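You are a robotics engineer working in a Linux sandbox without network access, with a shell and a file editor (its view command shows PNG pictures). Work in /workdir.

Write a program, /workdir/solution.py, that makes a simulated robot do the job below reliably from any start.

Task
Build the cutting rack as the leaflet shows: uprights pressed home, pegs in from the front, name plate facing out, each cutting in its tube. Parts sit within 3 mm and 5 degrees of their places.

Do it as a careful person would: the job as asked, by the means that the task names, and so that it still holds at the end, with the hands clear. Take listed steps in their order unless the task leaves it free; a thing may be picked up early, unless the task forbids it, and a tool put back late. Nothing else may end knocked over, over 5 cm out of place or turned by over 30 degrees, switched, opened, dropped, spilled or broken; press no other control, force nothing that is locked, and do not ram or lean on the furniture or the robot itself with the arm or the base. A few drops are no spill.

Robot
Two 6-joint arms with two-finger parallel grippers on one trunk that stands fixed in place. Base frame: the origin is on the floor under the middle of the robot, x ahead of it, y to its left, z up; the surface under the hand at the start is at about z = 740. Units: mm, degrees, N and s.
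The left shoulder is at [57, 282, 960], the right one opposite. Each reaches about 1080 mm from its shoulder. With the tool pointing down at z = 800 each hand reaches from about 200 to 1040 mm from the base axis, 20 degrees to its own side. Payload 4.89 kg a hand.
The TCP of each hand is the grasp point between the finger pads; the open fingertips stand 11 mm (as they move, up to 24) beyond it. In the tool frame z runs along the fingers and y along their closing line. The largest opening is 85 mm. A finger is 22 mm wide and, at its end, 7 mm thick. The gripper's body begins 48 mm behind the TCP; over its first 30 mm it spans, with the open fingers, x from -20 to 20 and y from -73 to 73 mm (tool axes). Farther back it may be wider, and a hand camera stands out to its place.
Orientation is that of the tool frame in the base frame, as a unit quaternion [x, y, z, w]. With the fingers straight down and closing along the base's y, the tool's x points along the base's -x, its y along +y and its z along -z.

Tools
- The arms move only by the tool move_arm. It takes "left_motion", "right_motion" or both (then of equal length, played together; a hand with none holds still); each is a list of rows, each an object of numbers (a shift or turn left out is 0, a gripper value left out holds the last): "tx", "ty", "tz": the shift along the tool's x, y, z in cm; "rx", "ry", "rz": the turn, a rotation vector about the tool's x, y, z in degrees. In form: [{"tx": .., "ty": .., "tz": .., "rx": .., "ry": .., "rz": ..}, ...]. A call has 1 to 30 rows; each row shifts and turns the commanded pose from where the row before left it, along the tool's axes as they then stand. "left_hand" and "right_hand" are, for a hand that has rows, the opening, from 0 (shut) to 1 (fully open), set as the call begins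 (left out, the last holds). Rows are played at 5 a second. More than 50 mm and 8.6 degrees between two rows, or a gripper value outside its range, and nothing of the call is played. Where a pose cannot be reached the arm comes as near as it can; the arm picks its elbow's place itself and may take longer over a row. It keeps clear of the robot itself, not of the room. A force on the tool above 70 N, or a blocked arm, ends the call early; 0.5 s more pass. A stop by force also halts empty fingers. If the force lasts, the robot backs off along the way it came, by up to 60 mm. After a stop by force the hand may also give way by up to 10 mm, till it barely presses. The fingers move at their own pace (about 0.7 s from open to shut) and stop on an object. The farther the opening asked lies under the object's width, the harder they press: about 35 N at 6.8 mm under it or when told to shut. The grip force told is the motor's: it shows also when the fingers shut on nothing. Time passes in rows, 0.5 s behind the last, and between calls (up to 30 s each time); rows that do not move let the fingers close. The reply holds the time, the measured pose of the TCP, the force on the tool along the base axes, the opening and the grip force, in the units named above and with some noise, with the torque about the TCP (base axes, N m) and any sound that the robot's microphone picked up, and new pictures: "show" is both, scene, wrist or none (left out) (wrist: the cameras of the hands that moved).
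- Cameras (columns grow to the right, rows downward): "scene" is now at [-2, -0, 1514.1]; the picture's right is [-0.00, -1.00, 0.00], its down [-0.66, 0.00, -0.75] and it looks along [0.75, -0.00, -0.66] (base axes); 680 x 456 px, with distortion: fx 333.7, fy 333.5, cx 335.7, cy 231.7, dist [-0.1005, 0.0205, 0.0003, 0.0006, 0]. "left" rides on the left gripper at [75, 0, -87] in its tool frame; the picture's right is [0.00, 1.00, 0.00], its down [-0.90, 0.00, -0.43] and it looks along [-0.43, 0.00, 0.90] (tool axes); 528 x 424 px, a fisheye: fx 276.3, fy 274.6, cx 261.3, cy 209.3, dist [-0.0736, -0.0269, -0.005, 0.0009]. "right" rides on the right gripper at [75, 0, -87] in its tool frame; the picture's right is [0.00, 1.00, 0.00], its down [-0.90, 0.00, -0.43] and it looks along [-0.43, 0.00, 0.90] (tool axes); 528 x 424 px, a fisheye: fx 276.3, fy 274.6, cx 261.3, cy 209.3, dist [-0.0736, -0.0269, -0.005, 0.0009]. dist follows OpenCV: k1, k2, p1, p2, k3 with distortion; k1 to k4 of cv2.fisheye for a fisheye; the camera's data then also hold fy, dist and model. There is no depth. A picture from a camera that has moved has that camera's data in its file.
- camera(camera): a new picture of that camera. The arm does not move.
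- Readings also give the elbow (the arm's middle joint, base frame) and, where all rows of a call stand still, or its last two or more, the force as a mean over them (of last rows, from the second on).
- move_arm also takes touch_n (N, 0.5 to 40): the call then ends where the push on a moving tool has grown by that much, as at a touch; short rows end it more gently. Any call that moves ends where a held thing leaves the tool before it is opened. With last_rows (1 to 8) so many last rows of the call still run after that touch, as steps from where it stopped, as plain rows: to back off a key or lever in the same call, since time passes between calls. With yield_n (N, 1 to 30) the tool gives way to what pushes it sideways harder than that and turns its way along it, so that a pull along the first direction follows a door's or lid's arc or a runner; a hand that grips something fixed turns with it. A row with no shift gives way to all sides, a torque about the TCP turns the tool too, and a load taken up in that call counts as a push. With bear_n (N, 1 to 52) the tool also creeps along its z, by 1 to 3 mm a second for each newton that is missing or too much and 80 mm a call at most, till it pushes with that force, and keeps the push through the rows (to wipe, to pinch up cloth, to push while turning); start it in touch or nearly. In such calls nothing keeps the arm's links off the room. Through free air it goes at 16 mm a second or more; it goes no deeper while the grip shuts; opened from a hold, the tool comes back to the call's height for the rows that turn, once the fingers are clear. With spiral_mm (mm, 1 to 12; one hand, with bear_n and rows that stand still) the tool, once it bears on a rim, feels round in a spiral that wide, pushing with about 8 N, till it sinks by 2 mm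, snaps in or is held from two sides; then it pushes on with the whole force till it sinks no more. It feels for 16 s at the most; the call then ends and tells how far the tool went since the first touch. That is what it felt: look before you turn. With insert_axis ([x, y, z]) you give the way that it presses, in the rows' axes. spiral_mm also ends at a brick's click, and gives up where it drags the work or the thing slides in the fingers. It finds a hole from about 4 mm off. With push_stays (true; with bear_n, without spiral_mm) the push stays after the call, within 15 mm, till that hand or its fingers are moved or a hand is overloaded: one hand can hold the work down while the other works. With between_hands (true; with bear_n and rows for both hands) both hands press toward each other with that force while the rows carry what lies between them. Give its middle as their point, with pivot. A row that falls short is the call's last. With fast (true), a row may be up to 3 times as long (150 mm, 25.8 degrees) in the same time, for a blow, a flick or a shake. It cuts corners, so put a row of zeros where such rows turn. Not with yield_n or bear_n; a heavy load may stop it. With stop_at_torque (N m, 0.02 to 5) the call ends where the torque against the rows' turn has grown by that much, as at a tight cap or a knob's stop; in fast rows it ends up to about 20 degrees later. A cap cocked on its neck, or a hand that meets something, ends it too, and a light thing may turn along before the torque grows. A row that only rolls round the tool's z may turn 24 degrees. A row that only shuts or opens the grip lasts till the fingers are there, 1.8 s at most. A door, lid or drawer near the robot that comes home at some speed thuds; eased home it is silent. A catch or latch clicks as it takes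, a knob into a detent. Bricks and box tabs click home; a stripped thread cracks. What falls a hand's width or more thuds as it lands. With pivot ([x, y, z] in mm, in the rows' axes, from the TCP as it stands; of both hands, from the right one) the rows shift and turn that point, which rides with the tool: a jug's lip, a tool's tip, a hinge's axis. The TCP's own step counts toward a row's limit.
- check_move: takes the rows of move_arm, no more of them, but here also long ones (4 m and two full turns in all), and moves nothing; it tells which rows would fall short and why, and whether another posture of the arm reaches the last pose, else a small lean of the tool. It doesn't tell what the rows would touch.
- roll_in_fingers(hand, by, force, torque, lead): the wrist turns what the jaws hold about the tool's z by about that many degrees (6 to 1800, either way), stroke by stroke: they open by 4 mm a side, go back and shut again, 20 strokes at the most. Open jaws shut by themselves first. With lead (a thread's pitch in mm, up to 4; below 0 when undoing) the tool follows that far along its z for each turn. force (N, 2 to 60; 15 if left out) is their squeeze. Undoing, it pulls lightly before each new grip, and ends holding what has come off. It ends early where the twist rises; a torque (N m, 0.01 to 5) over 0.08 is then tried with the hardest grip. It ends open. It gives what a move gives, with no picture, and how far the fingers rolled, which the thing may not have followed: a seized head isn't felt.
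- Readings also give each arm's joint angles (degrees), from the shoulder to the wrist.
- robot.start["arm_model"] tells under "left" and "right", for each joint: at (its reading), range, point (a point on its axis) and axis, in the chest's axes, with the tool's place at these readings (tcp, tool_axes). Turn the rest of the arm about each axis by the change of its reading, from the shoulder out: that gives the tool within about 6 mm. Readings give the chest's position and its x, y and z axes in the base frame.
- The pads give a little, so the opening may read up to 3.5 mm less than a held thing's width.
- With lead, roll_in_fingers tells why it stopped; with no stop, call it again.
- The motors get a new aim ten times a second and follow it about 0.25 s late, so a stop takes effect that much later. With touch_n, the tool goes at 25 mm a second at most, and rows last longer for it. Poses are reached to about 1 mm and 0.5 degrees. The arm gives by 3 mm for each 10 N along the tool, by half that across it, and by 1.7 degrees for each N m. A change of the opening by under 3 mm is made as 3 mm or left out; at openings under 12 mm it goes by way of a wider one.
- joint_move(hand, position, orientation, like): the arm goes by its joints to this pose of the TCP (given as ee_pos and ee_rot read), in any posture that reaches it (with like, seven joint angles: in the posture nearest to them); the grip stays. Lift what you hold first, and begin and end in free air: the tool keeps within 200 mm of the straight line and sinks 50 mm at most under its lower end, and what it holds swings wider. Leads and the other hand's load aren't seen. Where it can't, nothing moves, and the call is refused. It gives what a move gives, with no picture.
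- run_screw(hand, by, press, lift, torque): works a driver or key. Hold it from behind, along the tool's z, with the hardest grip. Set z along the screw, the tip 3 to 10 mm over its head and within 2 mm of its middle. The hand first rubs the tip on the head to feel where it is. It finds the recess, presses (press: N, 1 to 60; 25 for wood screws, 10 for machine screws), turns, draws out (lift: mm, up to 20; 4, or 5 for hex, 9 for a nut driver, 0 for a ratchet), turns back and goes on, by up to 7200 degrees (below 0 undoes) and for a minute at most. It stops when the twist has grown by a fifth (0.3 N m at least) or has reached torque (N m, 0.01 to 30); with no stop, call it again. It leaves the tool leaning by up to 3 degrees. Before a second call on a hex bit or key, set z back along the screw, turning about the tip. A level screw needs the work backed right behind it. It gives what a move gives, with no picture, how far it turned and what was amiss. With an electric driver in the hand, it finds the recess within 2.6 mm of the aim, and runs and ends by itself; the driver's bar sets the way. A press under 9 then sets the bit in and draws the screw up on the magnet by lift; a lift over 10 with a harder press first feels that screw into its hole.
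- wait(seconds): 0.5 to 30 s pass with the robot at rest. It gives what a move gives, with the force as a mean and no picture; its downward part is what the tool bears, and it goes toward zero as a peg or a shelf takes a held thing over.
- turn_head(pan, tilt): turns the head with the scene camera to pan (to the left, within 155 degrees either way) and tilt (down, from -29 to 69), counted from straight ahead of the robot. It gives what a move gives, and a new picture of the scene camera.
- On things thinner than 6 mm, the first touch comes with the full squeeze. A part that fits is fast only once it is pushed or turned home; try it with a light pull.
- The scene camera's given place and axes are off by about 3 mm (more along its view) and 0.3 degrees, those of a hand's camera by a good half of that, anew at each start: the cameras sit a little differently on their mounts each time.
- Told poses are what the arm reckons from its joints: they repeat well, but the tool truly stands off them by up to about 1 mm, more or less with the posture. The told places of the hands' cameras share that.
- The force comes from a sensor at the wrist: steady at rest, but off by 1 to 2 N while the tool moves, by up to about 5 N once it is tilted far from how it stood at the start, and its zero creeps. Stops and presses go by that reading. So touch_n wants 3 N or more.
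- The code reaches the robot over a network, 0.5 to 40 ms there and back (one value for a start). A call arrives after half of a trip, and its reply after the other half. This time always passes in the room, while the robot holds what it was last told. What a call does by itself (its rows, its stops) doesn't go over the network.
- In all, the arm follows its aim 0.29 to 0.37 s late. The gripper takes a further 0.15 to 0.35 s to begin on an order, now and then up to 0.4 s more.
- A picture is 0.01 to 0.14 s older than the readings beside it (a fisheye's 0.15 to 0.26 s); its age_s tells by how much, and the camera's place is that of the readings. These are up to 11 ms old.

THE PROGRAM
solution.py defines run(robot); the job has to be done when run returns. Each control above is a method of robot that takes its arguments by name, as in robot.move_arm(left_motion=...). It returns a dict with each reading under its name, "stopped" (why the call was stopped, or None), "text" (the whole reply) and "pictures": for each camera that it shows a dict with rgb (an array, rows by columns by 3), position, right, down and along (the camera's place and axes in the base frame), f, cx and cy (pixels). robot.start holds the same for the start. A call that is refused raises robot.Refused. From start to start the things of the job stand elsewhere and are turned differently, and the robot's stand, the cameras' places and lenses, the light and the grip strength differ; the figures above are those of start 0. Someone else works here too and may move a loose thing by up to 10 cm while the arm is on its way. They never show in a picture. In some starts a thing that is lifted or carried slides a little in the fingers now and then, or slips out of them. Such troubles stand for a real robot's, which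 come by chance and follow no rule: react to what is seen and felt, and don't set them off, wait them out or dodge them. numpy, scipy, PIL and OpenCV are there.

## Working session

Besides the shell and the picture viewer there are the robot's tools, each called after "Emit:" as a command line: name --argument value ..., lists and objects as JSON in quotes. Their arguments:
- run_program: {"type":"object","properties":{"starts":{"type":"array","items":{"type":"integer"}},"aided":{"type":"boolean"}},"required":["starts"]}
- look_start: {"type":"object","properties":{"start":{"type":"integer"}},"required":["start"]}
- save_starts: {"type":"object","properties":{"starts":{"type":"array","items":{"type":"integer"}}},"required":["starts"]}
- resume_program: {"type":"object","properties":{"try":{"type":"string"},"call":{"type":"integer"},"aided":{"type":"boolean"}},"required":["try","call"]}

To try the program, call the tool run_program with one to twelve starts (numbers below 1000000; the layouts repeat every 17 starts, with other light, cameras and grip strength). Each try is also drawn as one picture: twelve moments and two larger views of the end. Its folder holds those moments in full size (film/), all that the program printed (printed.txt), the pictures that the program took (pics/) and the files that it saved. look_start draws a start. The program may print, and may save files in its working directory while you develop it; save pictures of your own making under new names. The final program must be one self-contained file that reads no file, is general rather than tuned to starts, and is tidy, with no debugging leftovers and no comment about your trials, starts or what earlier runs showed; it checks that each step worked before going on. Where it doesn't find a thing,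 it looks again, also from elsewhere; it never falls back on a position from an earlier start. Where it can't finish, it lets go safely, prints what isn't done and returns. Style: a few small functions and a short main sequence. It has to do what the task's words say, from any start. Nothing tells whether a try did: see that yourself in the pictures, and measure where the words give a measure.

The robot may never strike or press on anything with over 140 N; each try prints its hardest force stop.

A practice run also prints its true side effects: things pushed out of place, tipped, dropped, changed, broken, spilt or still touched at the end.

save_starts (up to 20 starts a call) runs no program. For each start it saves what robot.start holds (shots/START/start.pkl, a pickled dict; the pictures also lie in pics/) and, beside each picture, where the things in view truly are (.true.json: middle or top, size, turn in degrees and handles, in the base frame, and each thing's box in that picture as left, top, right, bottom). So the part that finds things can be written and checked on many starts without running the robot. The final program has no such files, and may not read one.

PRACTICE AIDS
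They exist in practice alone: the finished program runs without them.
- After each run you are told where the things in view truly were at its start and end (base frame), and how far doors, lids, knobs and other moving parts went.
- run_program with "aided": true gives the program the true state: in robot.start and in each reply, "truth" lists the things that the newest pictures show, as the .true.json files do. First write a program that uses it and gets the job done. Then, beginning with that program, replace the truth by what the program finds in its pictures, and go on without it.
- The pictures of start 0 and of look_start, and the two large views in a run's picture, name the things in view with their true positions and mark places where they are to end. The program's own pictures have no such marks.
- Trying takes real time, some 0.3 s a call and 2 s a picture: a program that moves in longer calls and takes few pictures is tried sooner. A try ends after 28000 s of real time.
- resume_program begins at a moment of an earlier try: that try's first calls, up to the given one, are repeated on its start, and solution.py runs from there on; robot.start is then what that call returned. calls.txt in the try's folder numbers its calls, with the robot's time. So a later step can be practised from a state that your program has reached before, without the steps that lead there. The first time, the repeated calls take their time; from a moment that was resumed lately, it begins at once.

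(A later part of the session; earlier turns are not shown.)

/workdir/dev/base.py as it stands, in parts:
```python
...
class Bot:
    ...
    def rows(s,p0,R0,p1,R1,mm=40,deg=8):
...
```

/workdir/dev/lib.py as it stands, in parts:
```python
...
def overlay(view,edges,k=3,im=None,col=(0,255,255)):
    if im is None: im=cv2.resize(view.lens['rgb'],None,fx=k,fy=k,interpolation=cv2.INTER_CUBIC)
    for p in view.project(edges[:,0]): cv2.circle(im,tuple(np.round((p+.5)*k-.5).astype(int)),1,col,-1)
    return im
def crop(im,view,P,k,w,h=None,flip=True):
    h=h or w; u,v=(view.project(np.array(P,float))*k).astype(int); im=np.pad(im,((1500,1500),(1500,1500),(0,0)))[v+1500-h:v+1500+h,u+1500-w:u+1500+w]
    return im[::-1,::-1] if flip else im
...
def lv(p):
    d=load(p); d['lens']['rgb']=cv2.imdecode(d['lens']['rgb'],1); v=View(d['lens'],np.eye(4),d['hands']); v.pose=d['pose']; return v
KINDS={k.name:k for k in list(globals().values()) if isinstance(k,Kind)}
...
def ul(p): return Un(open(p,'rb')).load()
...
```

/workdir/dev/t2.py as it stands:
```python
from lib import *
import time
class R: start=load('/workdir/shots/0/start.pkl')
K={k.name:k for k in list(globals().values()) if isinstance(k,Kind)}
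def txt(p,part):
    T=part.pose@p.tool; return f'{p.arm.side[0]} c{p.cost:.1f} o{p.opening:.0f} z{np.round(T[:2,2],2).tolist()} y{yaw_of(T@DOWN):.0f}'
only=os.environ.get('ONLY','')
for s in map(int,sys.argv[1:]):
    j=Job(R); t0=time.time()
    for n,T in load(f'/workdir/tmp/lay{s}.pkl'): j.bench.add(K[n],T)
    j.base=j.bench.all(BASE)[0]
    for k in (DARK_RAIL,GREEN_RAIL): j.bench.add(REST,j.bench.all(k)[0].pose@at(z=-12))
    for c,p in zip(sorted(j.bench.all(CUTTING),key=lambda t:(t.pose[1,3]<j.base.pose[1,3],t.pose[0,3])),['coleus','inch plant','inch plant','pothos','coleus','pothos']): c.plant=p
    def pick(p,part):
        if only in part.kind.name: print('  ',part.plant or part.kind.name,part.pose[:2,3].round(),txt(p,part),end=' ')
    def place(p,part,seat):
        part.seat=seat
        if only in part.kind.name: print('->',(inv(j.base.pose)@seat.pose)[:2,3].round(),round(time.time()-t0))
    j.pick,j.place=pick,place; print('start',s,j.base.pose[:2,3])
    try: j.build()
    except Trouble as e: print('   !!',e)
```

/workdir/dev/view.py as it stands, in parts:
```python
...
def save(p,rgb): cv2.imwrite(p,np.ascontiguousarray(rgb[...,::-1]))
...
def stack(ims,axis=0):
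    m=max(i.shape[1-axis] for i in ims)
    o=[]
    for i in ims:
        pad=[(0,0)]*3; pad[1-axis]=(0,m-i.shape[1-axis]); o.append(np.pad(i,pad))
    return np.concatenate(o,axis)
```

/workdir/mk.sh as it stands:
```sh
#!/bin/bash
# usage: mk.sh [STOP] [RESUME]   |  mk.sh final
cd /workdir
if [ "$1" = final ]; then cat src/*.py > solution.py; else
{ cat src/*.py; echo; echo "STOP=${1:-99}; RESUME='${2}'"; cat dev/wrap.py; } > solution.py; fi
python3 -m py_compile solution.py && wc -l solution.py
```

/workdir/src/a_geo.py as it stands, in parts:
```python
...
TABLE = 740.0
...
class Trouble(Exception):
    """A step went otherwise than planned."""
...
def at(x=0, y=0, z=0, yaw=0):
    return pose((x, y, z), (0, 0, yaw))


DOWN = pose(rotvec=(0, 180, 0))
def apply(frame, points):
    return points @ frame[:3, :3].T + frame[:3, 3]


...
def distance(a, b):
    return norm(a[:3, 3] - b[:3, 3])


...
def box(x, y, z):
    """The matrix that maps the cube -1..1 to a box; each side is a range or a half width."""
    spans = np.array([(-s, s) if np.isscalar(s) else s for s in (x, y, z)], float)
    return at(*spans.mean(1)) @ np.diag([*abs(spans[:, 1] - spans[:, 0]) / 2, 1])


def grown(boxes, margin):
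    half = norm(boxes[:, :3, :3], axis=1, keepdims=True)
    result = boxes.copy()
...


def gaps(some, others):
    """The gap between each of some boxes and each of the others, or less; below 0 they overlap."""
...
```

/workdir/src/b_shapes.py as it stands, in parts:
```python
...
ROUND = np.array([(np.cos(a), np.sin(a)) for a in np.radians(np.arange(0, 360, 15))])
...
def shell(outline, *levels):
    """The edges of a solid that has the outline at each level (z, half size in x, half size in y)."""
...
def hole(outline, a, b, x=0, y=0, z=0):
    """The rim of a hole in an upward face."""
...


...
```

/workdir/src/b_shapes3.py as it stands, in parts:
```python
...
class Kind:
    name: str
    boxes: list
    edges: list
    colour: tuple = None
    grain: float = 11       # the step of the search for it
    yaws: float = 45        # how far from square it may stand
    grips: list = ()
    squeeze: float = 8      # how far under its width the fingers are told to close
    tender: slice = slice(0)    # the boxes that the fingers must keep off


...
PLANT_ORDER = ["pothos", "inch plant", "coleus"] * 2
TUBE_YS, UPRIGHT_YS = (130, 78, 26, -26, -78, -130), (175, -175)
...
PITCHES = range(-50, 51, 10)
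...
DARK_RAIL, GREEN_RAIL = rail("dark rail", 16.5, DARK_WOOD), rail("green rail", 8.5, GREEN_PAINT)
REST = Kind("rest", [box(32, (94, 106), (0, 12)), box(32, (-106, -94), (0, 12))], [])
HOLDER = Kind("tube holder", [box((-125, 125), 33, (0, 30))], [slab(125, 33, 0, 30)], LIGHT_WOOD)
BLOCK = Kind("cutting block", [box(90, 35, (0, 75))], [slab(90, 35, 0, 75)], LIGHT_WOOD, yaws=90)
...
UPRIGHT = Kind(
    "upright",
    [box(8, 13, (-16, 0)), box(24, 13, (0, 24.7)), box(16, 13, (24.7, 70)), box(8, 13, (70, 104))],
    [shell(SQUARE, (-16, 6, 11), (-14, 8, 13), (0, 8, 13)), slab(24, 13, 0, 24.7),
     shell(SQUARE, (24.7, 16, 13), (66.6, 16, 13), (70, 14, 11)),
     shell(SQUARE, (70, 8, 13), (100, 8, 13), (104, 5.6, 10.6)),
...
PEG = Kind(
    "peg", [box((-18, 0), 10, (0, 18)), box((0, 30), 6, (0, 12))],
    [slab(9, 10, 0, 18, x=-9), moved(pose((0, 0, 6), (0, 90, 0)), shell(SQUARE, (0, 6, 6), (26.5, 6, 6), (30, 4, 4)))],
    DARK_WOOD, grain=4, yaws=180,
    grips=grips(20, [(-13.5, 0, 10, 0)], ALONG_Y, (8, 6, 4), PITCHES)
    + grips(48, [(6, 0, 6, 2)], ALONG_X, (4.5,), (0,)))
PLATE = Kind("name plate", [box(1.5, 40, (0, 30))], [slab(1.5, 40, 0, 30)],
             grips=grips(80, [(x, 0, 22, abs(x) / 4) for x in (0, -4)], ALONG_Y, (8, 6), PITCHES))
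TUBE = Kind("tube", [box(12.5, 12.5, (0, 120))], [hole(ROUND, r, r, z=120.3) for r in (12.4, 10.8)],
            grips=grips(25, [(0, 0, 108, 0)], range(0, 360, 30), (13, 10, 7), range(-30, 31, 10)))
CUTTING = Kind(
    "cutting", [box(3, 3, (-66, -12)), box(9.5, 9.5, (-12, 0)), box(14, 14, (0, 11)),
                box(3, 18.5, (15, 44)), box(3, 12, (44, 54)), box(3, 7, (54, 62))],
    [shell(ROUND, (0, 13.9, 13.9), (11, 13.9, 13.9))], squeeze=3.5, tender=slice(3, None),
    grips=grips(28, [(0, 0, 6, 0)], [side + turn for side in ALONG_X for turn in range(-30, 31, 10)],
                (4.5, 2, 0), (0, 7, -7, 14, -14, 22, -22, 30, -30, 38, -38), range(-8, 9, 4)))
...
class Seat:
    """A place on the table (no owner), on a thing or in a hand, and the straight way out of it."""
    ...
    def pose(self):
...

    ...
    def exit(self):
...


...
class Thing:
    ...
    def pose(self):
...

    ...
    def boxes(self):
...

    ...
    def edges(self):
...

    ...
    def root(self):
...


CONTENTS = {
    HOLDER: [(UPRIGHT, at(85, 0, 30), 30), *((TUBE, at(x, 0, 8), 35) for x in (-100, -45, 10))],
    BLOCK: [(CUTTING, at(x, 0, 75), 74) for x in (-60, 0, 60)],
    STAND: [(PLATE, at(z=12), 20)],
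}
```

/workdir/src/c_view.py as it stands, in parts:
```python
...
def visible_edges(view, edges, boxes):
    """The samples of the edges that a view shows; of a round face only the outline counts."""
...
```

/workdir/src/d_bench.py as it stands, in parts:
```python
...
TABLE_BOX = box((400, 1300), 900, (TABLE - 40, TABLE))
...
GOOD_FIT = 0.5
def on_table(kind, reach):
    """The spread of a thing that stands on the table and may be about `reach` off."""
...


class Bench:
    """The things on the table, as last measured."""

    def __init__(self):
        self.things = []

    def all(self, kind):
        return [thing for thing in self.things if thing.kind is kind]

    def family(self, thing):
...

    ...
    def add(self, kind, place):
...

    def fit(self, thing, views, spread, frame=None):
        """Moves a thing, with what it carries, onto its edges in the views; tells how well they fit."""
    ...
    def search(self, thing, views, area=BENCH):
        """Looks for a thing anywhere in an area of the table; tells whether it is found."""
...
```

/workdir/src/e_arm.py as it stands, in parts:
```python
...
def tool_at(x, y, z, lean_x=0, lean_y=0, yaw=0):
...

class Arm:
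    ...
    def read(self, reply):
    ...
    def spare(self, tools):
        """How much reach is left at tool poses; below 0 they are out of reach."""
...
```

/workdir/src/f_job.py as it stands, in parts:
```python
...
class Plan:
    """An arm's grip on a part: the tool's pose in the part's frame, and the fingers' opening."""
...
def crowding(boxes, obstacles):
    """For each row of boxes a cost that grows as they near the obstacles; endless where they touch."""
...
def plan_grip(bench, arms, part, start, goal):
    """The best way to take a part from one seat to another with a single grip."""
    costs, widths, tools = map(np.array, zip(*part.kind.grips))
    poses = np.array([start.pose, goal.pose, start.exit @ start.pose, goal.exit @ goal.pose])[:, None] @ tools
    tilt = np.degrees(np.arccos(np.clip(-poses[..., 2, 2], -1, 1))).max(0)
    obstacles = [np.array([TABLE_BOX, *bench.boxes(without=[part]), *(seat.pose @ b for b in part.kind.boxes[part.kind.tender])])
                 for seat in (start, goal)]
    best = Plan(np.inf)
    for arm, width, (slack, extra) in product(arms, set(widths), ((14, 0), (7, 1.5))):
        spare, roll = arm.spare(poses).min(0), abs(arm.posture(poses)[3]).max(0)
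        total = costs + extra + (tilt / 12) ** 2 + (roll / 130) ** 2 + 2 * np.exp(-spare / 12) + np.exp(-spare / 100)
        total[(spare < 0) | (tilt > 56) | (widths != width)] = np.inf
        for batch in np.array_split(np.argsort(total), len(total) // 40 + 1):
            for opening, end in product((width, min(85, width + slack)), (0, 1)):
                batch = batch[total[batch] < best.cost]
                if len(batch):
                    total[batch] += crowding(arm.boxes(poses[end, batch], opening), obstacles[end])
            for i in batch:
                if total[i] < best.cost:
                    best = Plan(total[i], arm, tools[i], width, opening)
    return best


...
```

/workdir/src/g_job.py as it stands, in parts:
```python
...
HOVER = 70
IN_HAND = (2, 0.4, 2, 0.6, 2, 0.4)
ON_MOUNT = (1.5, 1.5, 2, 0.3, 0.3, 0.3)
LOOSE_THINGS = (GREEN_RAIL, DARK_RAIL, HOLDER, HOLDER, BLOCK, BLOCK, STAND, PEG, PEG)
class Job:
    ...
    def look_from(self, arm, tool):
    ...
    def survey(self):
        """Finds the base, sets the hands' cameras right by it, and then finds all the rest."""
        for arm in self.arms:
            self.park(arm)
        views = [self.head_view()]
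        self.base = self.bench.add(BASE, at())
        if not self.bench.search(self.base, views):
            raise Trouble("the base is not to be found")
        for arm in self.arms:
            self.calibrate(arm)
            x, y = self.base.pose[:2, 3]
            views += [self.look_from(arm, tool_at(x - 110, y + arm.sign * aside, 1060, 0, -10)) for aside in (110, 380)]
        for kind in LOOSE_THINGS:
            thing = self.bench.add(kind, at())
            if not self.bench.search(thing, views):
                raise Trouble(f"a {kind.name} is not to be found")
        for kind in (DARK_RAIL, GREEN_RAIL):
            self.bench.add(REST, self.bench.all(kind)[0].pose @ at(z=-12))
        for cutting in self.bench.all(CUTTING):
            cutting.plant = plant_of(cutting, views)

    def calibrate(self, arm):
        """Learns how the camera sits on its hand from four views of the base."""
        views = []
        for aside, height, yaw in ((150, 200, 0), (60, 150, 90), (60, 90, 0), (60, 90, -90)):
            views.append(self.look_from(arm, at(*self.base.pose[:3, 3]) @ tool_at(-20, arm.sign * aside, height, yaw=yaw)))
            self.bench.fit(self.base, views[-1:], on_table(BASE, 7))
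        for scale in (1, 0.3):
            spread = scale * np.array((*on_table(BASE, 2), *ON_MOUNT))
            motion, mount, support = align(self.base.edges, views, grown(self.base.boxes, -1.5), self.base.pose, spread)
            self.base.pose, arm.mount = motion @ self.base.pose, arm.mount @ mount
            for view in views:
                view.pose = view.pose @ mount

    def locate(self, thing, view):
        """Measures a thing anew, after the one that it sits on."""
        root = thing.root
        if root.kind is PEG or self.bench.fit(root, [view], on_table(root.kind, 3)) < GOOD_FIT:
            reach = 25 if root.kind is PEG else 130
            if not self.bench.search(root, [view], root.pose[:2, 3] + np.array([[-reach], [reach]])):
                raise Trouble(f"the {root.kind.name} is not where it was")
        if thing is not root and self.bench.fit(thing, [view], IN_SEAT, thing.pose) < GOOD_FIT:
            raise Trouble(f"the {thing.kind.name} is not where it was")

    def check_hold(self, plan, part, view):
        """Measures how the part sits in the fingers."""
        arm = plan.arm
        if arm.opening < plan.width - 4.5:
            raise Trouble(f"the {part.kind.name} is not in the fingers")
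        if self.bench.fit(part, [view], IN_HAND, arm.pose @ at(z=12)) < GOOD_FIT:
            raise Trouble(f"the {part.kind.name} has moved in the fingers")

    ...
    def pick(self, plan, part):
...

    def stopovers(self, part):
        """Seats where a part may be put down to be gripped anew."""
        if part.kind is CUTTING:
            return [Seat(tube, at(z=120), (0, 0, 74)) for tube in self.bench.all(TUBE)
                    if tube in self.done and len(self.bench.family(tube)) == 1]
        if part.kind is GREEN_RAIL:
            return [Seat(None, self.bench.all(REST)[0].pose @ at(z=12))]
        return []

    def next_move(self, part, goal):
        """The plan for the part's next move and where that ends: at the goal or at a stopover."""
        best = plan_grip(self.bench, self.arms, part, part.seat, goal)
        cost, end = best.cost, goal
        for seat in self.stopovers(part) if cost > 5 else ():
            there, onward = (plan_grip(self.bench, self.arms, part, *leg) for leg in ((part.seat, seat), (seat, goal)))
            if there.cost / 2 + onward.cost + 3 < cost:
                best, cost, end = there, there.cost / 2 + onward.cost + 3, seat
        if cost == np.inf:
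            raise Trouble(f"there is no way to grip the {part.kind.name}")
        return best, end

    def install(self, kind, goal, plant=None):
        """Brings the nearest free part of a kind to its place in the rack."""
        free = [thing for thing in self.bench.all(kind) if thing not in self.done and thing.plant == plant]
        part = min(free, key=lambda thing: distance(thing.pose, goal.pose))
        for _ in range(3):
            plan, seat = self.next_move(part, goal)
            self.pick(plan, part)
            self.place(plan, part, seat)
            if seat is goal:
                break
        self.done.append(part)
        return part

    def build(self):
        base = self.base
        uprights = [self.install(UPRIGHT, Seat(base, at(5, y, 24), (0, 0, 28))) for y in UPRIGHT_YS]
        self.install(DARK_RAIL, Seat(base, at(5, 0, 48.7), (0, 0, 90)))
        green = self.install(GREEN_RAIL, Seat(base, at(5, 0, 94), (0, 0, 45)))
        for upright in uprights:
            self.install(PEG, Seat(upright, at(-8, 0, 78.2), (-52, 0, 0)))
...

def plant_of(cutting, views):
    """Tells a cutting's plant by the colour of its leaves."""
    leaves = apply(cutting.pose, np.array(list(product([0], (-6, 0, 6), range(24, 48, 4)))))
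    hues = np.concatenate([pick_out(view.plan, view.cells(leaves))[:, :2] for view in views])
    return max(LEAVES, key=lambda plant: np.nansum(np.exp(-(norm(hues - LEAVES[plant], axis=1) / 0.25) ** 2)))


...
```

View /workdir/tmp/a.png

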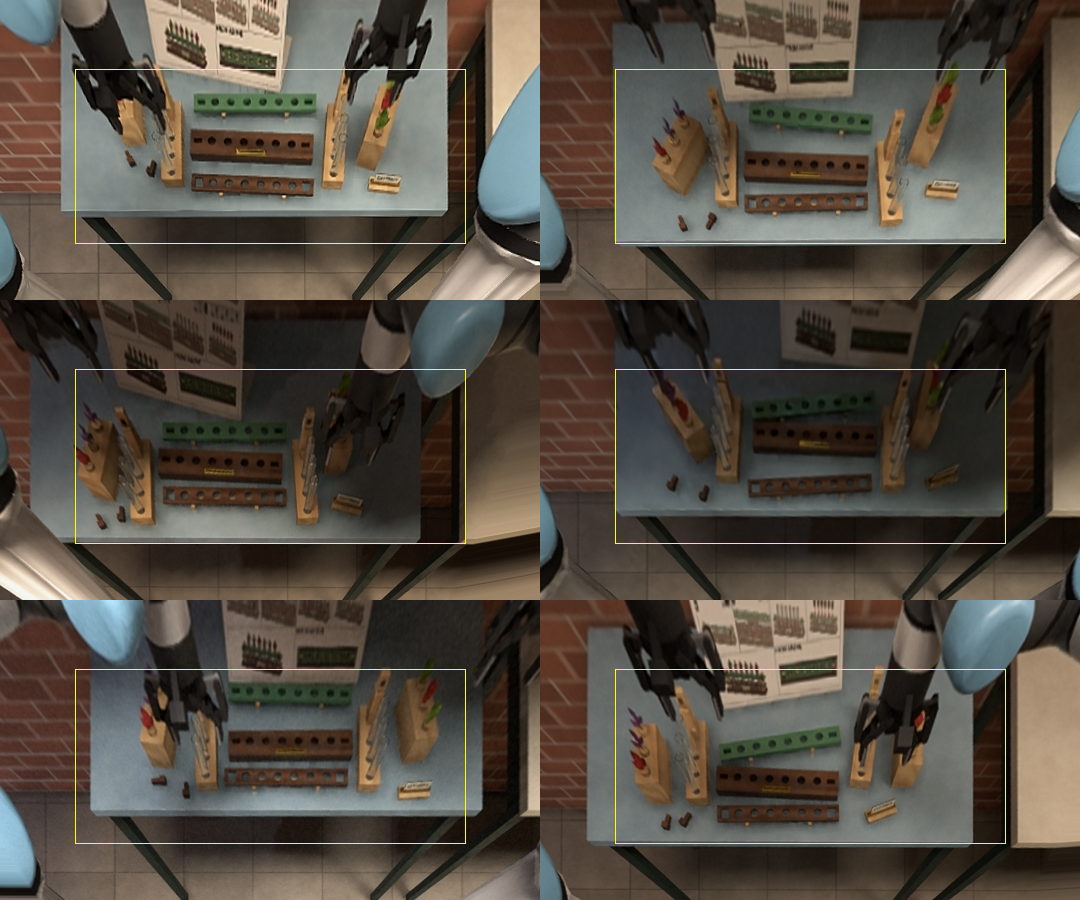

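```bash
cd /workdir && cat > dev/ed.py <<'E'
def sub(f,a,b,n=1):
    f='/workdir/'+f; s=open(f).read(); assert a in s,(f,a); open(f,'w').write(s.replace(a,b) if n==0 else s.replace(a,b,n))
def between(f,a,b,new):
    f='/workdir/'+f; s=open(f).read(); i=s.index(a); j=s.index(b,i) if b else len(s); open(f,'w').write(s[:i]+new+s[j:])
E
cd dev && python3 - <<'E'
from ed import *
k='src/b_shapes3.py'
sub(k,"box(32, (-106, -94), (0, 12))], [])","box(32, (-106, -94), (0, 12)), box(6, 94, (0, 12))], [])")
sub(k,"ALONG_Y, (8, 6, 4), PITCHES)\n","ALONG_Y, (8, 6, 4), PITCHES, (0, 8, -8))\n")
f='src/f_job.py'
between(f,"    poses = np.array([start.pose","    best = Plan(np.inf)",'''    places = [start.pose, goal.pose, pose(0.4 * goal.exit[:3, 3]) @ goal.pose]
    poses = np.array([*places, start.exit @ start.pose, goal.exit @ goal.pose])[:, None] @ tools
    tilt = np.degrees(np.arccos(np.clip(-poses[..., 2, 2], -1, 1))).max(0)
    obstacles = [np.array([TABLE_BOX, *bench.boxes(without=[part]), *(place @ part.kind.boxes)[part.kind.tender]])
                 for place in places]
''')
between(f,"            for opening, end in product(","            for i in batch:",'''            for end, opening in ((0, width), (1, width), (2, width), (0, wide), (1, wide)):
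                batch = batch[total[batch] < best.cost]
                if len(batch):
                    total[batch] += crowding(arm.boxes(poses[end, batch], opening), obstacles[end])
''')
sub(f,"        total[(spare < 0)","        wide = min(85, width + slack)\n        total[(spare < 0)")
sub(f,"tools[i], width, opening)","tools[i], width, wide)")
g='src/g_job.py'
between(g,"        for kind in LOOSE_THINGS:","        for kind in (DARK_RAIL",'''        for kind in LOOSE_THINGS:
            self.find(self.bench.add(kind, at()), views)
''')
sub(g,"    def calibrate(self, arm):",'''    def look_at(self, point):
        """A view of a point from above, by the hand that reaches there best."""
        tool = tool_at(point[0] - 25, point[1], TABLE + 200, 0, -10)
        return self.look_from(max(self.arms, key=lambda arm: arm.spare(tool)), tool)

    def find(self, thing, views):
        """Searches the views for a thing, then more of them from close by; checks a peg from above."""
        spots = iter([apply(self.base.pose, np.array((x, y, 0))) for y in (450, 250, 0, -250, -450) for x in (-110, 90)])
        while True:
            if self.bench.search(thing, views):
                if thing.kind is not PEG or self.bench.search(thing, [self.look_at(thing.pose[:3, 3])], around(thing, 25)):
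                    return
            spot = next(spots, None)
            if spot is None:
                raise Trouble(f"the {thing.kind.name} is not to be found")
            views = [self.look_at(spot)]

    def calibrate(self, arm):''')
between(g,"        if root.kind is PEG or self.bench.fit","        if thing is not root",'''        if self.bench.fit(root, [view], on_table(root.kind, 2)) < GOOD_FIT:
            if not self.bench.search(root, [view], around(root, 130)):
                raise Trouble(f"the {root.kind.name} is not where it was")
''')
sub('src/d_bench.py',"class Bench:",'''def around(thing, reach):
    return thing.pose[:2, 3] + np.array([[-reach], [reach]])


class Bench:''')
between(g,"    def stopovers(","def plant_of",'''    def stopovers(self, part):
        """Free seats where a part may be put down to be gripped anew."""
        if part.kind is CUTTING:
            seats = [Seat(tube, at(z=120), (0, 0, 74)) for tube in self.bench.all(TUBE)]
            seats += [Seat(block, place, (0, 0, rise)) for block in self.bench.all(BLOCK) for _, place, rise in CONTENTS[BLOCK]]
            return [seat for seat in seats if min(distance(seat.pose, t.pose) for t in self.bench.all(CUTTING)) > 20]
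        if part.kind is GREEN_RAIL:
            return [Seat(None, self.bench.all(REST)[0].pose @ at(z=12))]
        if part.kind is PEG:
            seats = [Seat(None, self.base.pose @ at(x, y)) for x in (-150, -100) for y in (-150, -50, 50, 150)]
            return [seat for seat in seats if gaps(seat.pose @ PEG.boxes, self.bench.boxes()).min() > 9]
        return []

    def next_move(self, part, goal):
        """The plan for the part's next move and where that ends: at the goal or at a stopover."""
        best = plan_grip(self.bench, self.arms, part, part.seat, goal)
        cost, end = best.cost, goal
        for seat in self.stopovers(part) if cost > 9 else ():
            if distance(seat.pose, goal.pose) > 20:
                there, onward = (plan_grip(self.bench, self.arms, part, *leg) for leg in ((part.seat, seat), (seat, goal)))
                if max(there.cost, onward.cost) + 3 < cost:
                    best, cost, end = there, max(there.cost, onward.cost) + 3, seat
        if cost == np.inf:
            raise Trouble(f"there is no way to grip the {part.kind.name}")
        return best, end

    def source(self, kind, goal, plant):
        """The nearest free part of a kind."""
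        free = [thing for thing in self.bench.all(kind) if thing not in self.done and thing.plant == plant]
        return min(free, key=lambda thing: thing.pose[0, 3] if plant else distance(thing.pose, goal.pose))

    def install(self, kind, goal, plant=None):
        """Brings a part to its place in the rack."""
        part = self.source(kind, goal, plant)
        for _ in range(3):
            plan, seat = self.next_move(part, goal)
            self.pick(plan, part)
            self.place(plan, part, seat)
            if seat is goal:
                break
        self.done.append(part)
        return part

    def ease(self, goal, plant):
        """How easily the hand that is nearest to a cutting reaches its goal."""
        arm = min(self.arms, key=lambda arm: norm(arm.shoulder - self.source(CUTTING, goal, plant).pose[:3, 3]))
        return arm.spare(goal.pose @ DOWN)

    def build(self):
        base = self.base
        uprights = [self.install(UPRIGHT, Seat(base, at(5, y, 24), (0, 0, 28))) for y in UPRIGHT_YS]
        self.install(DARK_RAIL, Seat(base, at(5, 0, 48.7), (0, 0, 90)))
        green = self.install(GREEN_RAIL, Seat(base, at(5, 0, 94), (0, 0, 45)))
        for upright in uprights:
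            self.install(PEG, Seat(upright, at(-8, 0, 78.2), (-52, 0, 0)))
        self.install(PLATE, Seat(base, at(-32.5, 0, 24), (0, 0, 20)))
        tubes = [self.install(TUBE, Seat(green, at(0, y, -84), (0, 0, 104))) for y in TUBE_YS]
        goals = [(Seat(tube, at(z=120), (0, 0, 74)), plant) for tube, plant in zip(tubes, PLANT_ORDER)]
        for goal, plant in sorted(goals, key=lambda entry: self.ease(*entry)):
            self.install(CUTTING, goal, plant)


''')
E
export OMP_NUM_THREADS=1 OPENBLAS_NUM_THREADS=1; ONLY=cut python3 t2.py 0 6 8 2; cd ..; ./mk.sh 99 /workdir/runs/010_start0/ck4.pkl
```

```text
start 0 [846.56  56.39]
   pothos [ 818. -329.] r c4.7 o42 z[0.06, 0.11] y63 -> [  5. -78.] 2
   pothos [848. -22.] l c5.1 o42 z[0.03, -0.24] y-83 -> [  5. 130.] 2
   coleus [ 875. -346.] r c8.2 o42 z[0.17, 0.33] y63 -> [ 5. 26.] 2
   pothos [ 933. -364.] r c5.4 o42 z[0.11, 0.22] y63 -> [  5. -26.] 2
   inch plant [956. 452.] l c8.3 o35 z[0.06, -0.23] y-74 -> [  5. -78.] 2
   coleus [897. 447.] l c8.2 o42 z[0.1, -0.22] y-64 -> [   5. -130.] 3
   !! there is no way to grip the cutting
start 6 [875.36  95.77]
   pothos [ 794. -254.] r c7.5 o42 z[0.13, 0.2] y57 -> [  5. -78.] 2
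   pothos [879.  18.] l c6.0 o42 z[0.04, -0.24] y-81 -> [  5. 130.] 2
   coleus [ 852. -267.] r c7.5 o42 z[0.13, 0.2] y57 -> [  5. -78.] 3
   coleus [879.  18.] l c5.9 o42 z[0.04, -0.24] y-81 -> [ 5. 26.] 4
   pothos [ 911. -281.] r c9.2 o42 z[0.2, 0.32] y57 -> [  5. -26.] 5
   inch plant [928. 499.] l c4.5 o42 z[0.0, 0.0] y69 -> [ 5. 78.] 6
   inch plant [881. 174.] l c6.1 o42 z[0.04, -0.24] y-81 -> [  5. -78.] 6
   coleus [872. 521.] l c10.1 o42 z[0.02, -0.25] y78 -> [   5. -130.] 7
   inch plant [984. 477.] l c6.3 o42 z[0.13, 0.21] y59 -> [ 5. 78.] 7
start 8 [865.88 -14.24]
   coleus [842. 362.] l c6.1 o42 z[0.2, -0.14] y-35 -> [ 5. 26.] 3
   coleus [872.  12.] r c6.1 o42 z[0.09, 0.22] y68 -> [   5. -130.] 3
   pothos [ 878. -355.] r c6.5 o42 z[0.13, 0.21] y59 -> [ 5. 26.] 4
   pothos [872.  12.] l c5.6 o42 z[0.03, -0.24] y-82 -> [  5. 130.] 4
   inch plant [891. 397.] l c6.1 o42 z[0.2, -0.14] y-35 -> [ 5. 26.] 5
   inch plant [872.  12.] r c6.2 o42 z[0.05, 0.24] y78 -> [  5. -78.] 5
   coleus [ 937. -367.] r c6.5 o42 z[0.13, 0.21] y59 -> [ 5. 26.] 5
   pothos [ 996. -378.] r c9.5 o42 z[0.15, 0.2] y70 -> [  5. -26.] 7
   inch plant [940. 431.] l c4.6 o42 z[0.09, -0.09] y-45 -> [ 5. 78.] 7
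start 2 [852.01   6.85]
   coleus [858. 361.] l c6.0 o42 z[0.08, -0.23] y-72 -> [  5. -26.] 3
   coleus [860. -18.] r c5.0 o42 z[0.01, 0.24] y87 -> [   5. -130.] 3
   pothos [ 809. -419.] r c5.7 o42 z[0.05, 0.13] y-83 -> [  5. -26.] 4
   pothos [860. -18.] l c5.0 o42 z[0.07, -0.23] y-73 -> [  5. 130.] 4
   inch plant [918. 359.] l c8.4 o42 z[0.12, -0.36] y-72 -> [  5. -78.] 4
   pothos [ 928. -405.] r c7.2 o42 z[-0.03, 0.24] y-83 -> [  5. -26.] 4
   coleus [ 868. -412.] r c7.2 o42 z[0.01, 0.24] y87 -> [ 5. 26.] 4
   inch plant [978. 358.] l c9.0 o42 z[0.1, -0.23] y-83 -> [ 5. 78.] 4
1064 solution.py
```

Emit:
resume_program --try "010_start0" --call 161

```text
start 0: the program ran to its end; ended at 416 s after 77 calls; force stops 0; side effects: rack tube is still touched; picture: runs/011_start0/film.png
truly, at the start (base frame, mm): rack base middle [846.0, 56.0, 756.0], turned -93.0 degrees; locking peg middle [785.0, 388.0, 749.0], turned -108.0 degrees; locking peg middle [818.0, 463.0, 749.0], turned -63.0 degrees; dark rail middle [720.0, 54.0, 756.0], turned -93.0 degrees; green rail middle [988.0, 46.0, 756.0], turned -90.0 degrees; rooting tube middle [752.0, 315.0, 808.0], turned -90.0 degrees; pothos cutting middle [818.0, -329.0, 812.0], turned -107.0 degrees; rooting tube middle [807.0, 315.0, 808.0], turned -90.0 degrees; inch plant cutting middle [1016.0, 458.0, 812.0], turned -85.0 degrees; rooting tube middle [862.0, 316.0, 808.0], turned -90.0 degrees; coleus cutting middle [897.0, 447.0, 812.0], turned -85.0 degrees; rooting tube middle [745.0, -208.0, 808.0], turned -94.0 degrees; pothos cutting middle [933.0, -364.0, 812.0], turned -107.0 degrees; rooting tube middle [800.0, -212.0, 808.0], turned -94.0 degrees; inch plant cutting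 middle [956.0, 452.0, 812.0], turned -85.0 degrees; rooting tube middle [854.0, -216.0, 808.0], turned -94.0 degrees
truly, at the end (base frame, mm): rack base middle [846.0, 56.0, 756.0], turned -93.0 degrees; locking peg middle [856.0, 231.0, 851.0], turned -93.0 degrees; locking peg middle [841.0, -119.0, 851.0], turned -93.0 degrees; dark rail middle [851.0, 56.0, 793.0], turned -93.0 degrees; green rail middle [851.0, 55.0, 838.0], turned -93.0 degrees; rooting tube middle [752.0, 315.0, 808.0], turned -90.0 degrees; pothos cutting middle [818.0, -329.0, 812.0], turned -107.0 degrees; rooting tube middle [807.0, 315.0, 808.0], turned -90.0 degrees; inch plant cutting middle [1016.0, 458.0, 812.0], turned -85.0 degrees; rooting tube middle [862.0, 316.0, 843.0], turned -90.0 degrees; coleus cutting middle [897.0, 447.0, 812.0], turned -85.0 degrees; rooting tube middle [744.0, -208.0, 808.0], turned -94.0 degrees; pothos cutting middle [933.0, -364.0, 812.0], turned -107.0 degrees; rooting tube middle [799.0, -212.0, 808.0], turned -94.0 degrees; inch plant cutting middle [956.0, 452.0, 812.0], turned -85.0 degrees; rooting tube middle [854.0, -216.0, 808.0], turned -94.0 degrees
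<run_path>.Trouble: the tube has moved in the fingers
```

```bash
cd /workdir && grep -v '^  ' runs/011_start0/log.txt | cut -c1-150 | grep -v 'grip [0-9.]* -> [0-9.]* 0\.'
```

```text
[161|0] === STEP 4 peg (resume call 161) real 0
[161|0] PICK peg  [782.9 388.1 740. ] left cost 6.2 w 20 o 27 at [-17.   0.  30.] z [0.17, -0.05, -0.98] yaw -17 spare 253
[165|295]   fit0 v165 peg sup 0.81 d -1.8 1.3 0.0 / 0.00 0.00 -0.55  at 781.1 389.5 -17.26
[167|300]   l move touch_n=6 err [-0.1  0.1  0.7] 0.3deg F [0.9, -0.1, 0.2] 26.8 
[169|301]   fit1 v169 peg sup 0.70 d -0.3 0.3 0.0 / 0.00 0.00 -0.38  at 780.8 389.8 -17.64
[170|303]   l grip 12.0 -> 20.0 35.0 F [0.9, -0.2, -0.3] 
[171|305]   l move touch_n=25 err [-0.1  0.  -0.3] 0.0deg F [0.5, 0.2, -0.8] 20.0 
[173|306]   fit2 v173 peg HELD sup 0.82 d -0.7 0.1 0.2 / -0.06 -0.90 -0.09
[173|306] PLACE peg [850.5 230.9 842.3]
[176|310]   fit3 v176 peg HELD sup 0.64 d 0.3 0.3 0.1 / -0.13 -0.24 -0.11
[176|310]   fit4 v176 base sup 0.80 d 0.2 -0.0 0.0 / 0.00 0.00 -0.06  at 846.1 55.8 -2.52
[176|310]   fit5 v176 upright sup 0.80 d 0.0 0.1 0.0 / -0.19 0.15 0.01
[178|316]   l move touch_n=10 err [ 0.2  0.3 -0.5] 0.4deg F [-1.5, -0.4, 0.4] 20.0 
[182|320]   fit6 v182 base sup 0.85 d -0.0 -0.1 0.0 / 0.00 0.00 0.02  at 846.1 55.8 -2.50
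[182|320]   fit7 v182 peg sup 0.81 d -0.3 0.2 -0.1 / -0.06 -0.41 -0.14
[182|320] === STEP 5 peg (resume call 182) real 36
[182|320] PICK peg  [814.2 460.5 740. ] left cost 5.3 w 20 o 34 at [-17.   0.  30.] z [0.15, 0.08, -0.98] yaw 28 spare 217
[186|326]   fit8 v186 peg sup 0.72 d -1.2 -0.1 0.0 / 0.00 0.00 -1.52  at 813.0 460.4 26.27
[188|331]   l move touch_n=6 err [-0.3  0.1  0.1] 0.4deg F [1.0, -0.6, -0.3] 34.0 
[190|332]   fit9 v190 peg sup 0.73 d -0.2 -0.2 0.0 / 0.00 0.00 0.32  at 812.8 460.2 26.59
[191|334]   l grip 12.0 -> 20.0 35.4 F [1.0, -0.4, 0.2] 
[192|336]   l move touch_n=25 err [ 0.2 -0.2  0.4] 0.0deg F [0.4, 0.4, -1.0] 20.0 
[194|337]   fit10 v194 peg HELD sup 0.82 d -1.7 -0.0 0.0 / -0.01 0.33 -0.02
[194|337] PLACE peg [ 835.5 -119.   842.3]
[197|344]   fit11 v197 peg HELD sup 0.70 d -0.2 0.0 0.0 / -0.03 -0.03 -0.04
[197|344]   fit12 v197 base sup 0.75 d -0.1 0.5 0.0 / 0.00 0.00 -0.07  at 846.0 56.2 -2.57
[197|344]   fit13 v197 upright sup 0.78 d 0.0 0.0 0.0 / -0.02 0.06 -0.00
[199|350]   l move touch_n=10 err [0.3 0.2 0.2] 0.4deg F [-1.3, 0.6, 0.0] 20.0 
[203|354]   fit14 v203 base sup 0.84 d -0.4 -0.2 0.0 / 0.00 0.00 0.05  at 845.6 56.0 -2.51
[203|354]   fit15 v203 peg sup 0.69 d -0.2 0.4 -0.1 / -0.20 -0.04 -0.19
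[203|354] === STEP 6 name plate (resume call 203) real 76
[203|354] PICK name plate  [ 727.1 -380.8  752. ] right cost 5.0 w 80 o 85 at [-4.9  0.  26.9] z [0.17, -0.02, -0.98] yaw -6 spare 298
[208|367]   fit16 v208 plate stand sup 0.64 d -0.1 0.2 0.0 / 0.00 0.00 -0.22  at 727.0 -380.6 -6.59
[208|367]   fit17 v208 name plate sup 0.72 d 0.1 0.1 -0.0 / 0.05 -0.01 -0.06
[210|372]   r move touch_n=6 err [-0.3  0.4  0.2] 0.2deg F [-0.9, 0.4, -0.3] 84.8 
[212|373]   fit18 v212 plate stand sup 0.67 d 0.6 0.0 0.0 / 0.00 0.00 0.09  at 727.6 -380.6 -6.50
[212|373]   fit19 v212 name plate sup 0.65 d -0.3 0.1 -0.2 / -0.07 -0.27 0.02
[213|375]   r grip 72.0 -> 80.0 34.1 F [-1.2, 0.5, -0.2] 
[214|377]   r move touch_n=25 err [0.1 0.  0.1] 0.0deg F [-1.0, 0.2, -0.6] 80.0 
[216|378]   fit20 v216 name plate HELD sup 0.67 d -0.5 0.1 -0.3 / 0.04 0.82 -0.10
[216|378] PLACE name plate [813.2  57.5 764. ]
[219|385]   fit21 v219 name plate HELD sup 0.80 d 0.2 0.0 -0.4 / 0.04 0.10 -0.06
[219|385]   fit22 v219 base sup 0.74 d 1.1 0.6 0.0 / 0.00 0.00 -0.15  at 846.7 56.6 -2.66
[221|388]   r move touch_n=10 err [-0.4 -0.3  1.4] 0.3deg F [-1.2, 0.8, 1.5] 80.0 
[225|392]   fit23 v225 base sup 0.75 d -0.2 -0.5 0.0 / 0.00 0.00 0.01  at 846.5 56.1 -2.65
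[225|392]   fit24 v225 name plate sup 0.75 d 0.2 -0.2 0.1 / 0.05 0.37 -0.09
[225|392] === STEP 7 tube (resume call 225) real 120
[225|392] PICK tube  [861.5 316.5 748. ] left cost 1.5 w 25 o 39 at [ -0.    0.  119.1] z [0.0, -0.0, -1.0] yaw -60 spare 95
[230|405]   fit25 v230 tube holder sup 0.97 d 0.5 -0.3 0.0 / 0.00 0.00 0.15  at 852.0 316.1 0.55
[230|405]   fit26 v230 tube sup 0.90 d 0.0 -0.0 0.0 / 0.02 0.02 -0.00
[232|410]   l move touch_n=6 err [-0.4  0.5 -0.2] 0.3deg F [0.0, -0.4, 0.4] 38.8 
[234|411]   fit27 v234 tube holder sup 0.96 d 0.1 0.2 0.0 / 0.00 0.00 0.00  at 852.1 316.2 0.55
[234|411]   fit28 v234 tube sup 0.92 d -0.0 0.0 -0.0 / -0.00 -0.01 0.00
[235|413]   l grip 17.0 -> 24.8 34.4 F [0.1, -0.2, -0.2] 
[236|415]   l move touch_n=25 err [ 0.   0.  -0.2] 0.0deg F [0.5, -0.3, -1.0] 24.8 
[238|416]   fit29 v238 tube HELD sup 0.48 d 0.0 -0.0 0.0 / 0.00 0.00 -0.00
[238|416] TROUBLE in check_hold : the tube has moved in the fingers
[238|416] Traceback (most recent call last):
<run_path>.Trouble: the tube has moved in the fingers

[238|416] END real 141
```

```bash
cd /workdir && cat > dev/sf.py <<'E'
# show fits: sf.py run idx... ; crop around thing, raw | overlay
from lib import *
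run=glob.glob(f'/workdir/runs/{sys.argv[1]}*')[0]; rows=[]; k=float(os.environ.get('K',3)); w=int(os.environ.get('W',260))
for i in sys.argv[2:]:
    b,t,ids,spread,frame=ul(f'{run}/f{i}.pkl'); v=lv(f'{run}/v{ids[0]}.pkl')
    t2=KINDS[t.kind.name]; sup=b.fit(t,[v],spread,frame)
    E=np.concatenate([x.edges for x in b.family(t)]); E=visible_edges(v,E,grown(b.boxes(),-1.5)); print(i,t.kind.name,len(E),round(float(sup),2))
    raw=cv2.resize(v.lens['rgb'],None,fx=k,fy=k,interpolation=cv2.INTER_CUBIC); P=E[:,0].mean(0) if len(E) else t.pose[:3,3]
    rows.append(stack([crop(raw,v,P,k,w),crop(overlay(v,E,k,raw.copy()),v,P,k,w)],int(os.environ.get('AX',0))))
save('/workdir/tmp/a.png',stack(rows,1-int(os.environ.get('AX',0))))
E
cd dev; W=230 python3 sf.py 011 26 28 29
```

```text
26 tube 48 0.9
28 tube 48 0.92
29 tube 46 0.48
```

View /workdir/tmp/a.png

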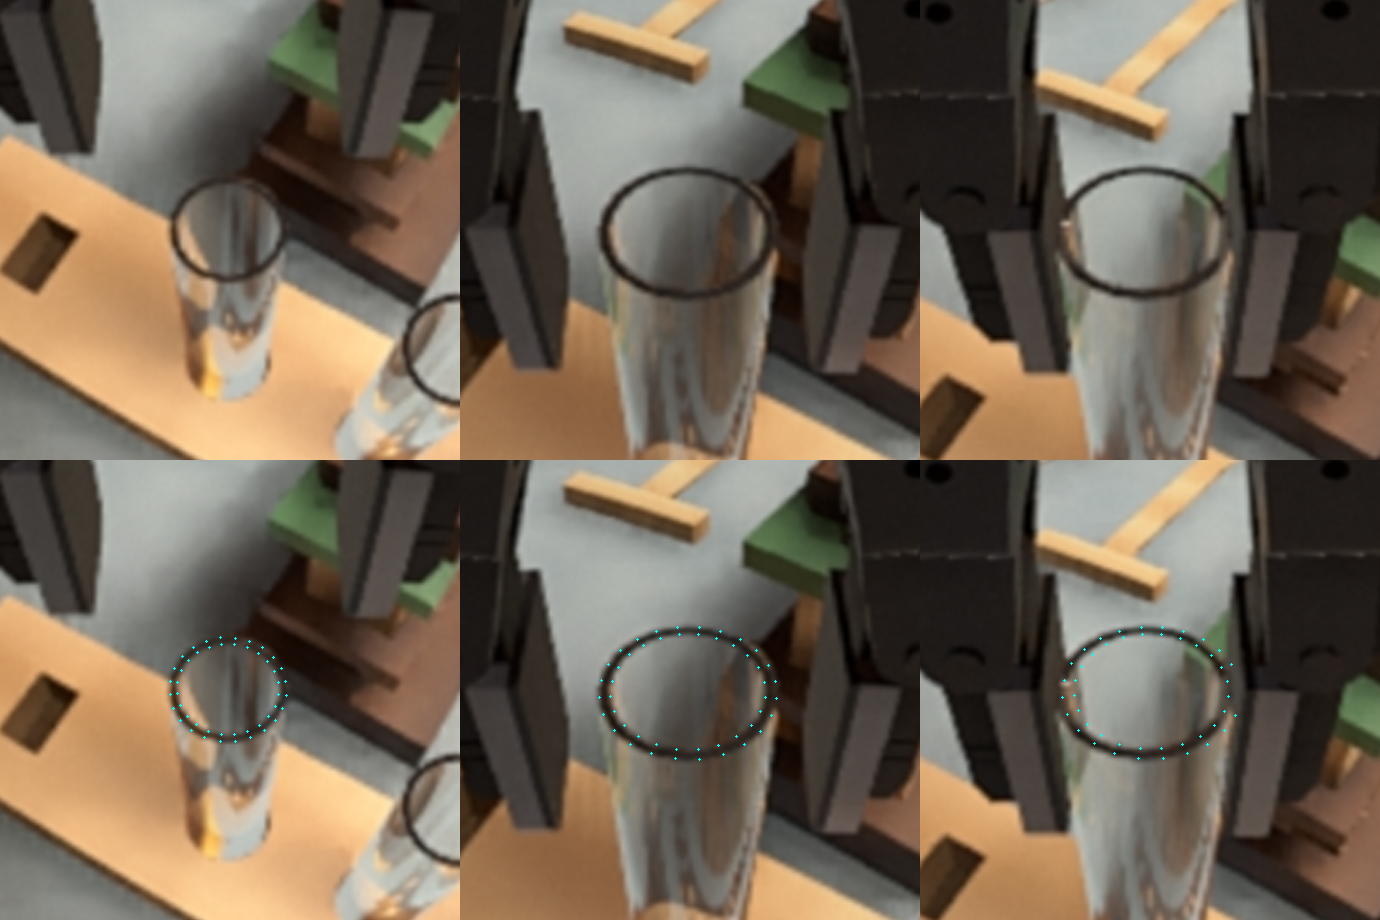

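```bash
cd /workdir/dev && cat > v1.py <<'E'
from lib import *
run='/workdir/runs/011_start0'
b,t,ids,spread,frame=ul(f'{run}/f29.pkl'); v=lv(f'{run}/v{ids[0]}.pkl'); k=4
TUBE.edges.append(shell(ROUND,(0,10,10),(2.5,12.4,12.4),(119,12.4,12.4)))
print(b.fit(t,[v],(2,1,2,.6,2,.4),frame))
E=visible_edges(v,t.edges,grown(b.boxes(),-1.5)); print(len(E))
raw=cv2.resize(v.lens['rgb'],None,fx=k,fy=k,interpolation=cv2.INTER_CUBIC); P=apply(t.pose,np.array([0,0,75]))
save('/workdir/tmp/a.png',stack([crop(raw,v,P,k,250,380),crop(overlay(v,E,k,raw.copy()),v,P,k,250,380)],1))
E
python3 v1.py
```

```text
0.6629213483146067
88
```

View /workdir/tmp/a.png

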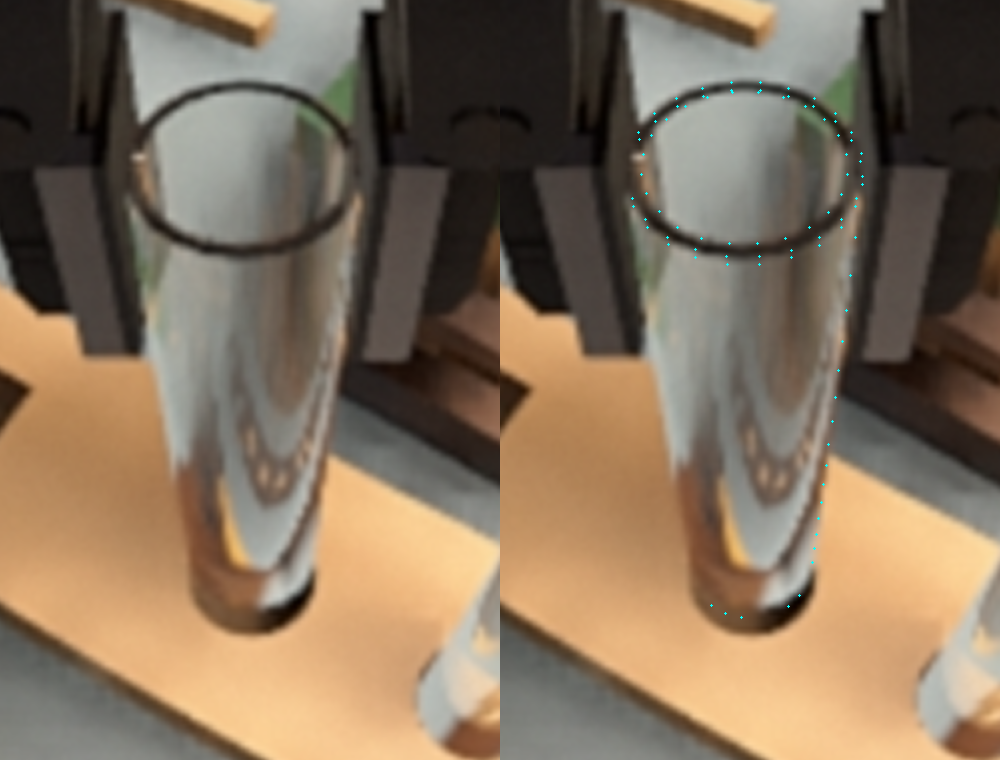

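```bash
cd /workdir/dev && python3 - <<'E'
from ed import *
k='src/b_shapes3.py'
sub(k,"    tender: slice","    swing: float = 2        # how far it may be found turned between the pads\n    tender: slice")
sub(k,"[box(12.5, 12.5, (0, 120))], [hole(ROUND, r, r, z=120.3) for r in (12.4, 10.8)],","[box(10.3, 10.3, (0, 120))], [hole(ROUND, r, r, z=120.3) for r in (12.4, 10.8)], swing=0.2,")
sub(k,"box(9.5, 9.5, (-12, 0)), box(14, 14, (0, 11))","box(8, 8, (-12, 0)), box(11.3, 11.3, (0, 11))")
sub(k,"squeeze=3.5, tender","squeeze=3.5, swing=0.6, tender")
g='src/g_job.py'
sub(g,"IN_HAND = (2, 0.4, 2, 0.6, 2, 0.4)\n","")
sub(g,"[view], IN_HAND, arm.pose","[view], (2, 0.8, 2, part.kind.swing / 3, part.kind.swing, 0.4), arm.pose")
E
cd ..; ./mk.sh 99 /workdir/runs/011_start0/ck7.pkl
```

```text
1064 solution.py
```

Emit:
resume_program --try "011_start0" --call 225

```text
start 0: the program ran to its end; ended at 494 s after 62 calls; force stops 0; side effects: rack tube is still touched; picture: runs/012_start0/film.png
truly, at the start (base frame, mm): rack base middle [846.0, 56.0, 756.0], turned -93.0 degrees; locking peg middle [785.0, 388.0, 749.0], turned -108.0 degrees; locking peg middle [818.0, 463.0, 749.0], turned -63.0 degrees; dark rail middle [720.0, 54.0, 756.0], turned -93.0 degrees; green rail middle [988.0, 46.0, 756.0], turned -90.0 degrees; rooting tube middle [752.0, 315.0, 808.0], turned -90.0 degrees; pothos cutting middle [818.0, -329.0, 812.0], turned -107.0 degrees; rooting tube middle [807.0, 315.0, 808.0], turned -90.0 degrees; inch plant cutting middle [1016.0, 458.0, 812.0], turned -85.0 degrees; rooting tube middle [862.0, 316.0, 808.0], turned -90.0 degrees; coleus cutting middle [897.0, 447.0, 812.0], turned -85.0 degrees; rooting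 tube middle [745.0, -208.0, 808.0], turned -94.0 degrees; pothos cutting middle [933.0, -364.0, 812.0], turned -107.0 degrees; rooting tube middle [800.0, -212.0, 808.0], turned -94.0 degrees; inch plant cutting middle [956.0, 452.0, 812.0], turned -85.0 degrees; rooting tube middle [854.0, -216.0, 808.0], turned -94.0 degrees
truly, at the end (base frame, mm): rack base middle [846.0, 56.0, 756.0], turned -93.0 degrees; locking peg middle [857.0, 231.0, 851.0], turned -92.0 degrees; locking peg middle [841.0, -119.0, 851.0], turned -92.0 degrees; dark rail middle [850.0, 55.0, 793.0], turned -93.0 degrees; green rail middle [851.0, 55.0, 838.0], turned -93.0 degrees; rooting tube middle [852.0, 80.0, 896.0], turned -92.0 degrees; pothos cutting middle [818.0, -329.0, 812.0], turned -107.0 degrees; rooting tube middle [854.0, 133.0, 807.0], turned -92.0 degrees; inch plant cutting middle [1016.0, 458.0, 812.0], turned -85.0 degrees; rooting tube middle [857.0, 185.0, 807.0], turned -92.0 degrees; coleus cutting middle [897.0, 447.0, 812.0], turned -85.0 degrees; rooting tube middle [744.0, -208.0, 808.0], turned -94.0 degrees; pothos cutting middle [933.0, -364.0, 812.0], turned -107.0 degrees; rooting tube middle [799.0, -212.0, 808.0], turned -94.0 degrees; inch plant cutting middle [956.0, 452.0, 812.0], turned -85.0 degrees; rooting tube middle [854.0, -216.0, 808.0], turned -94.0 degrees
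<run_path>.Trouble: the tube does not go in
```

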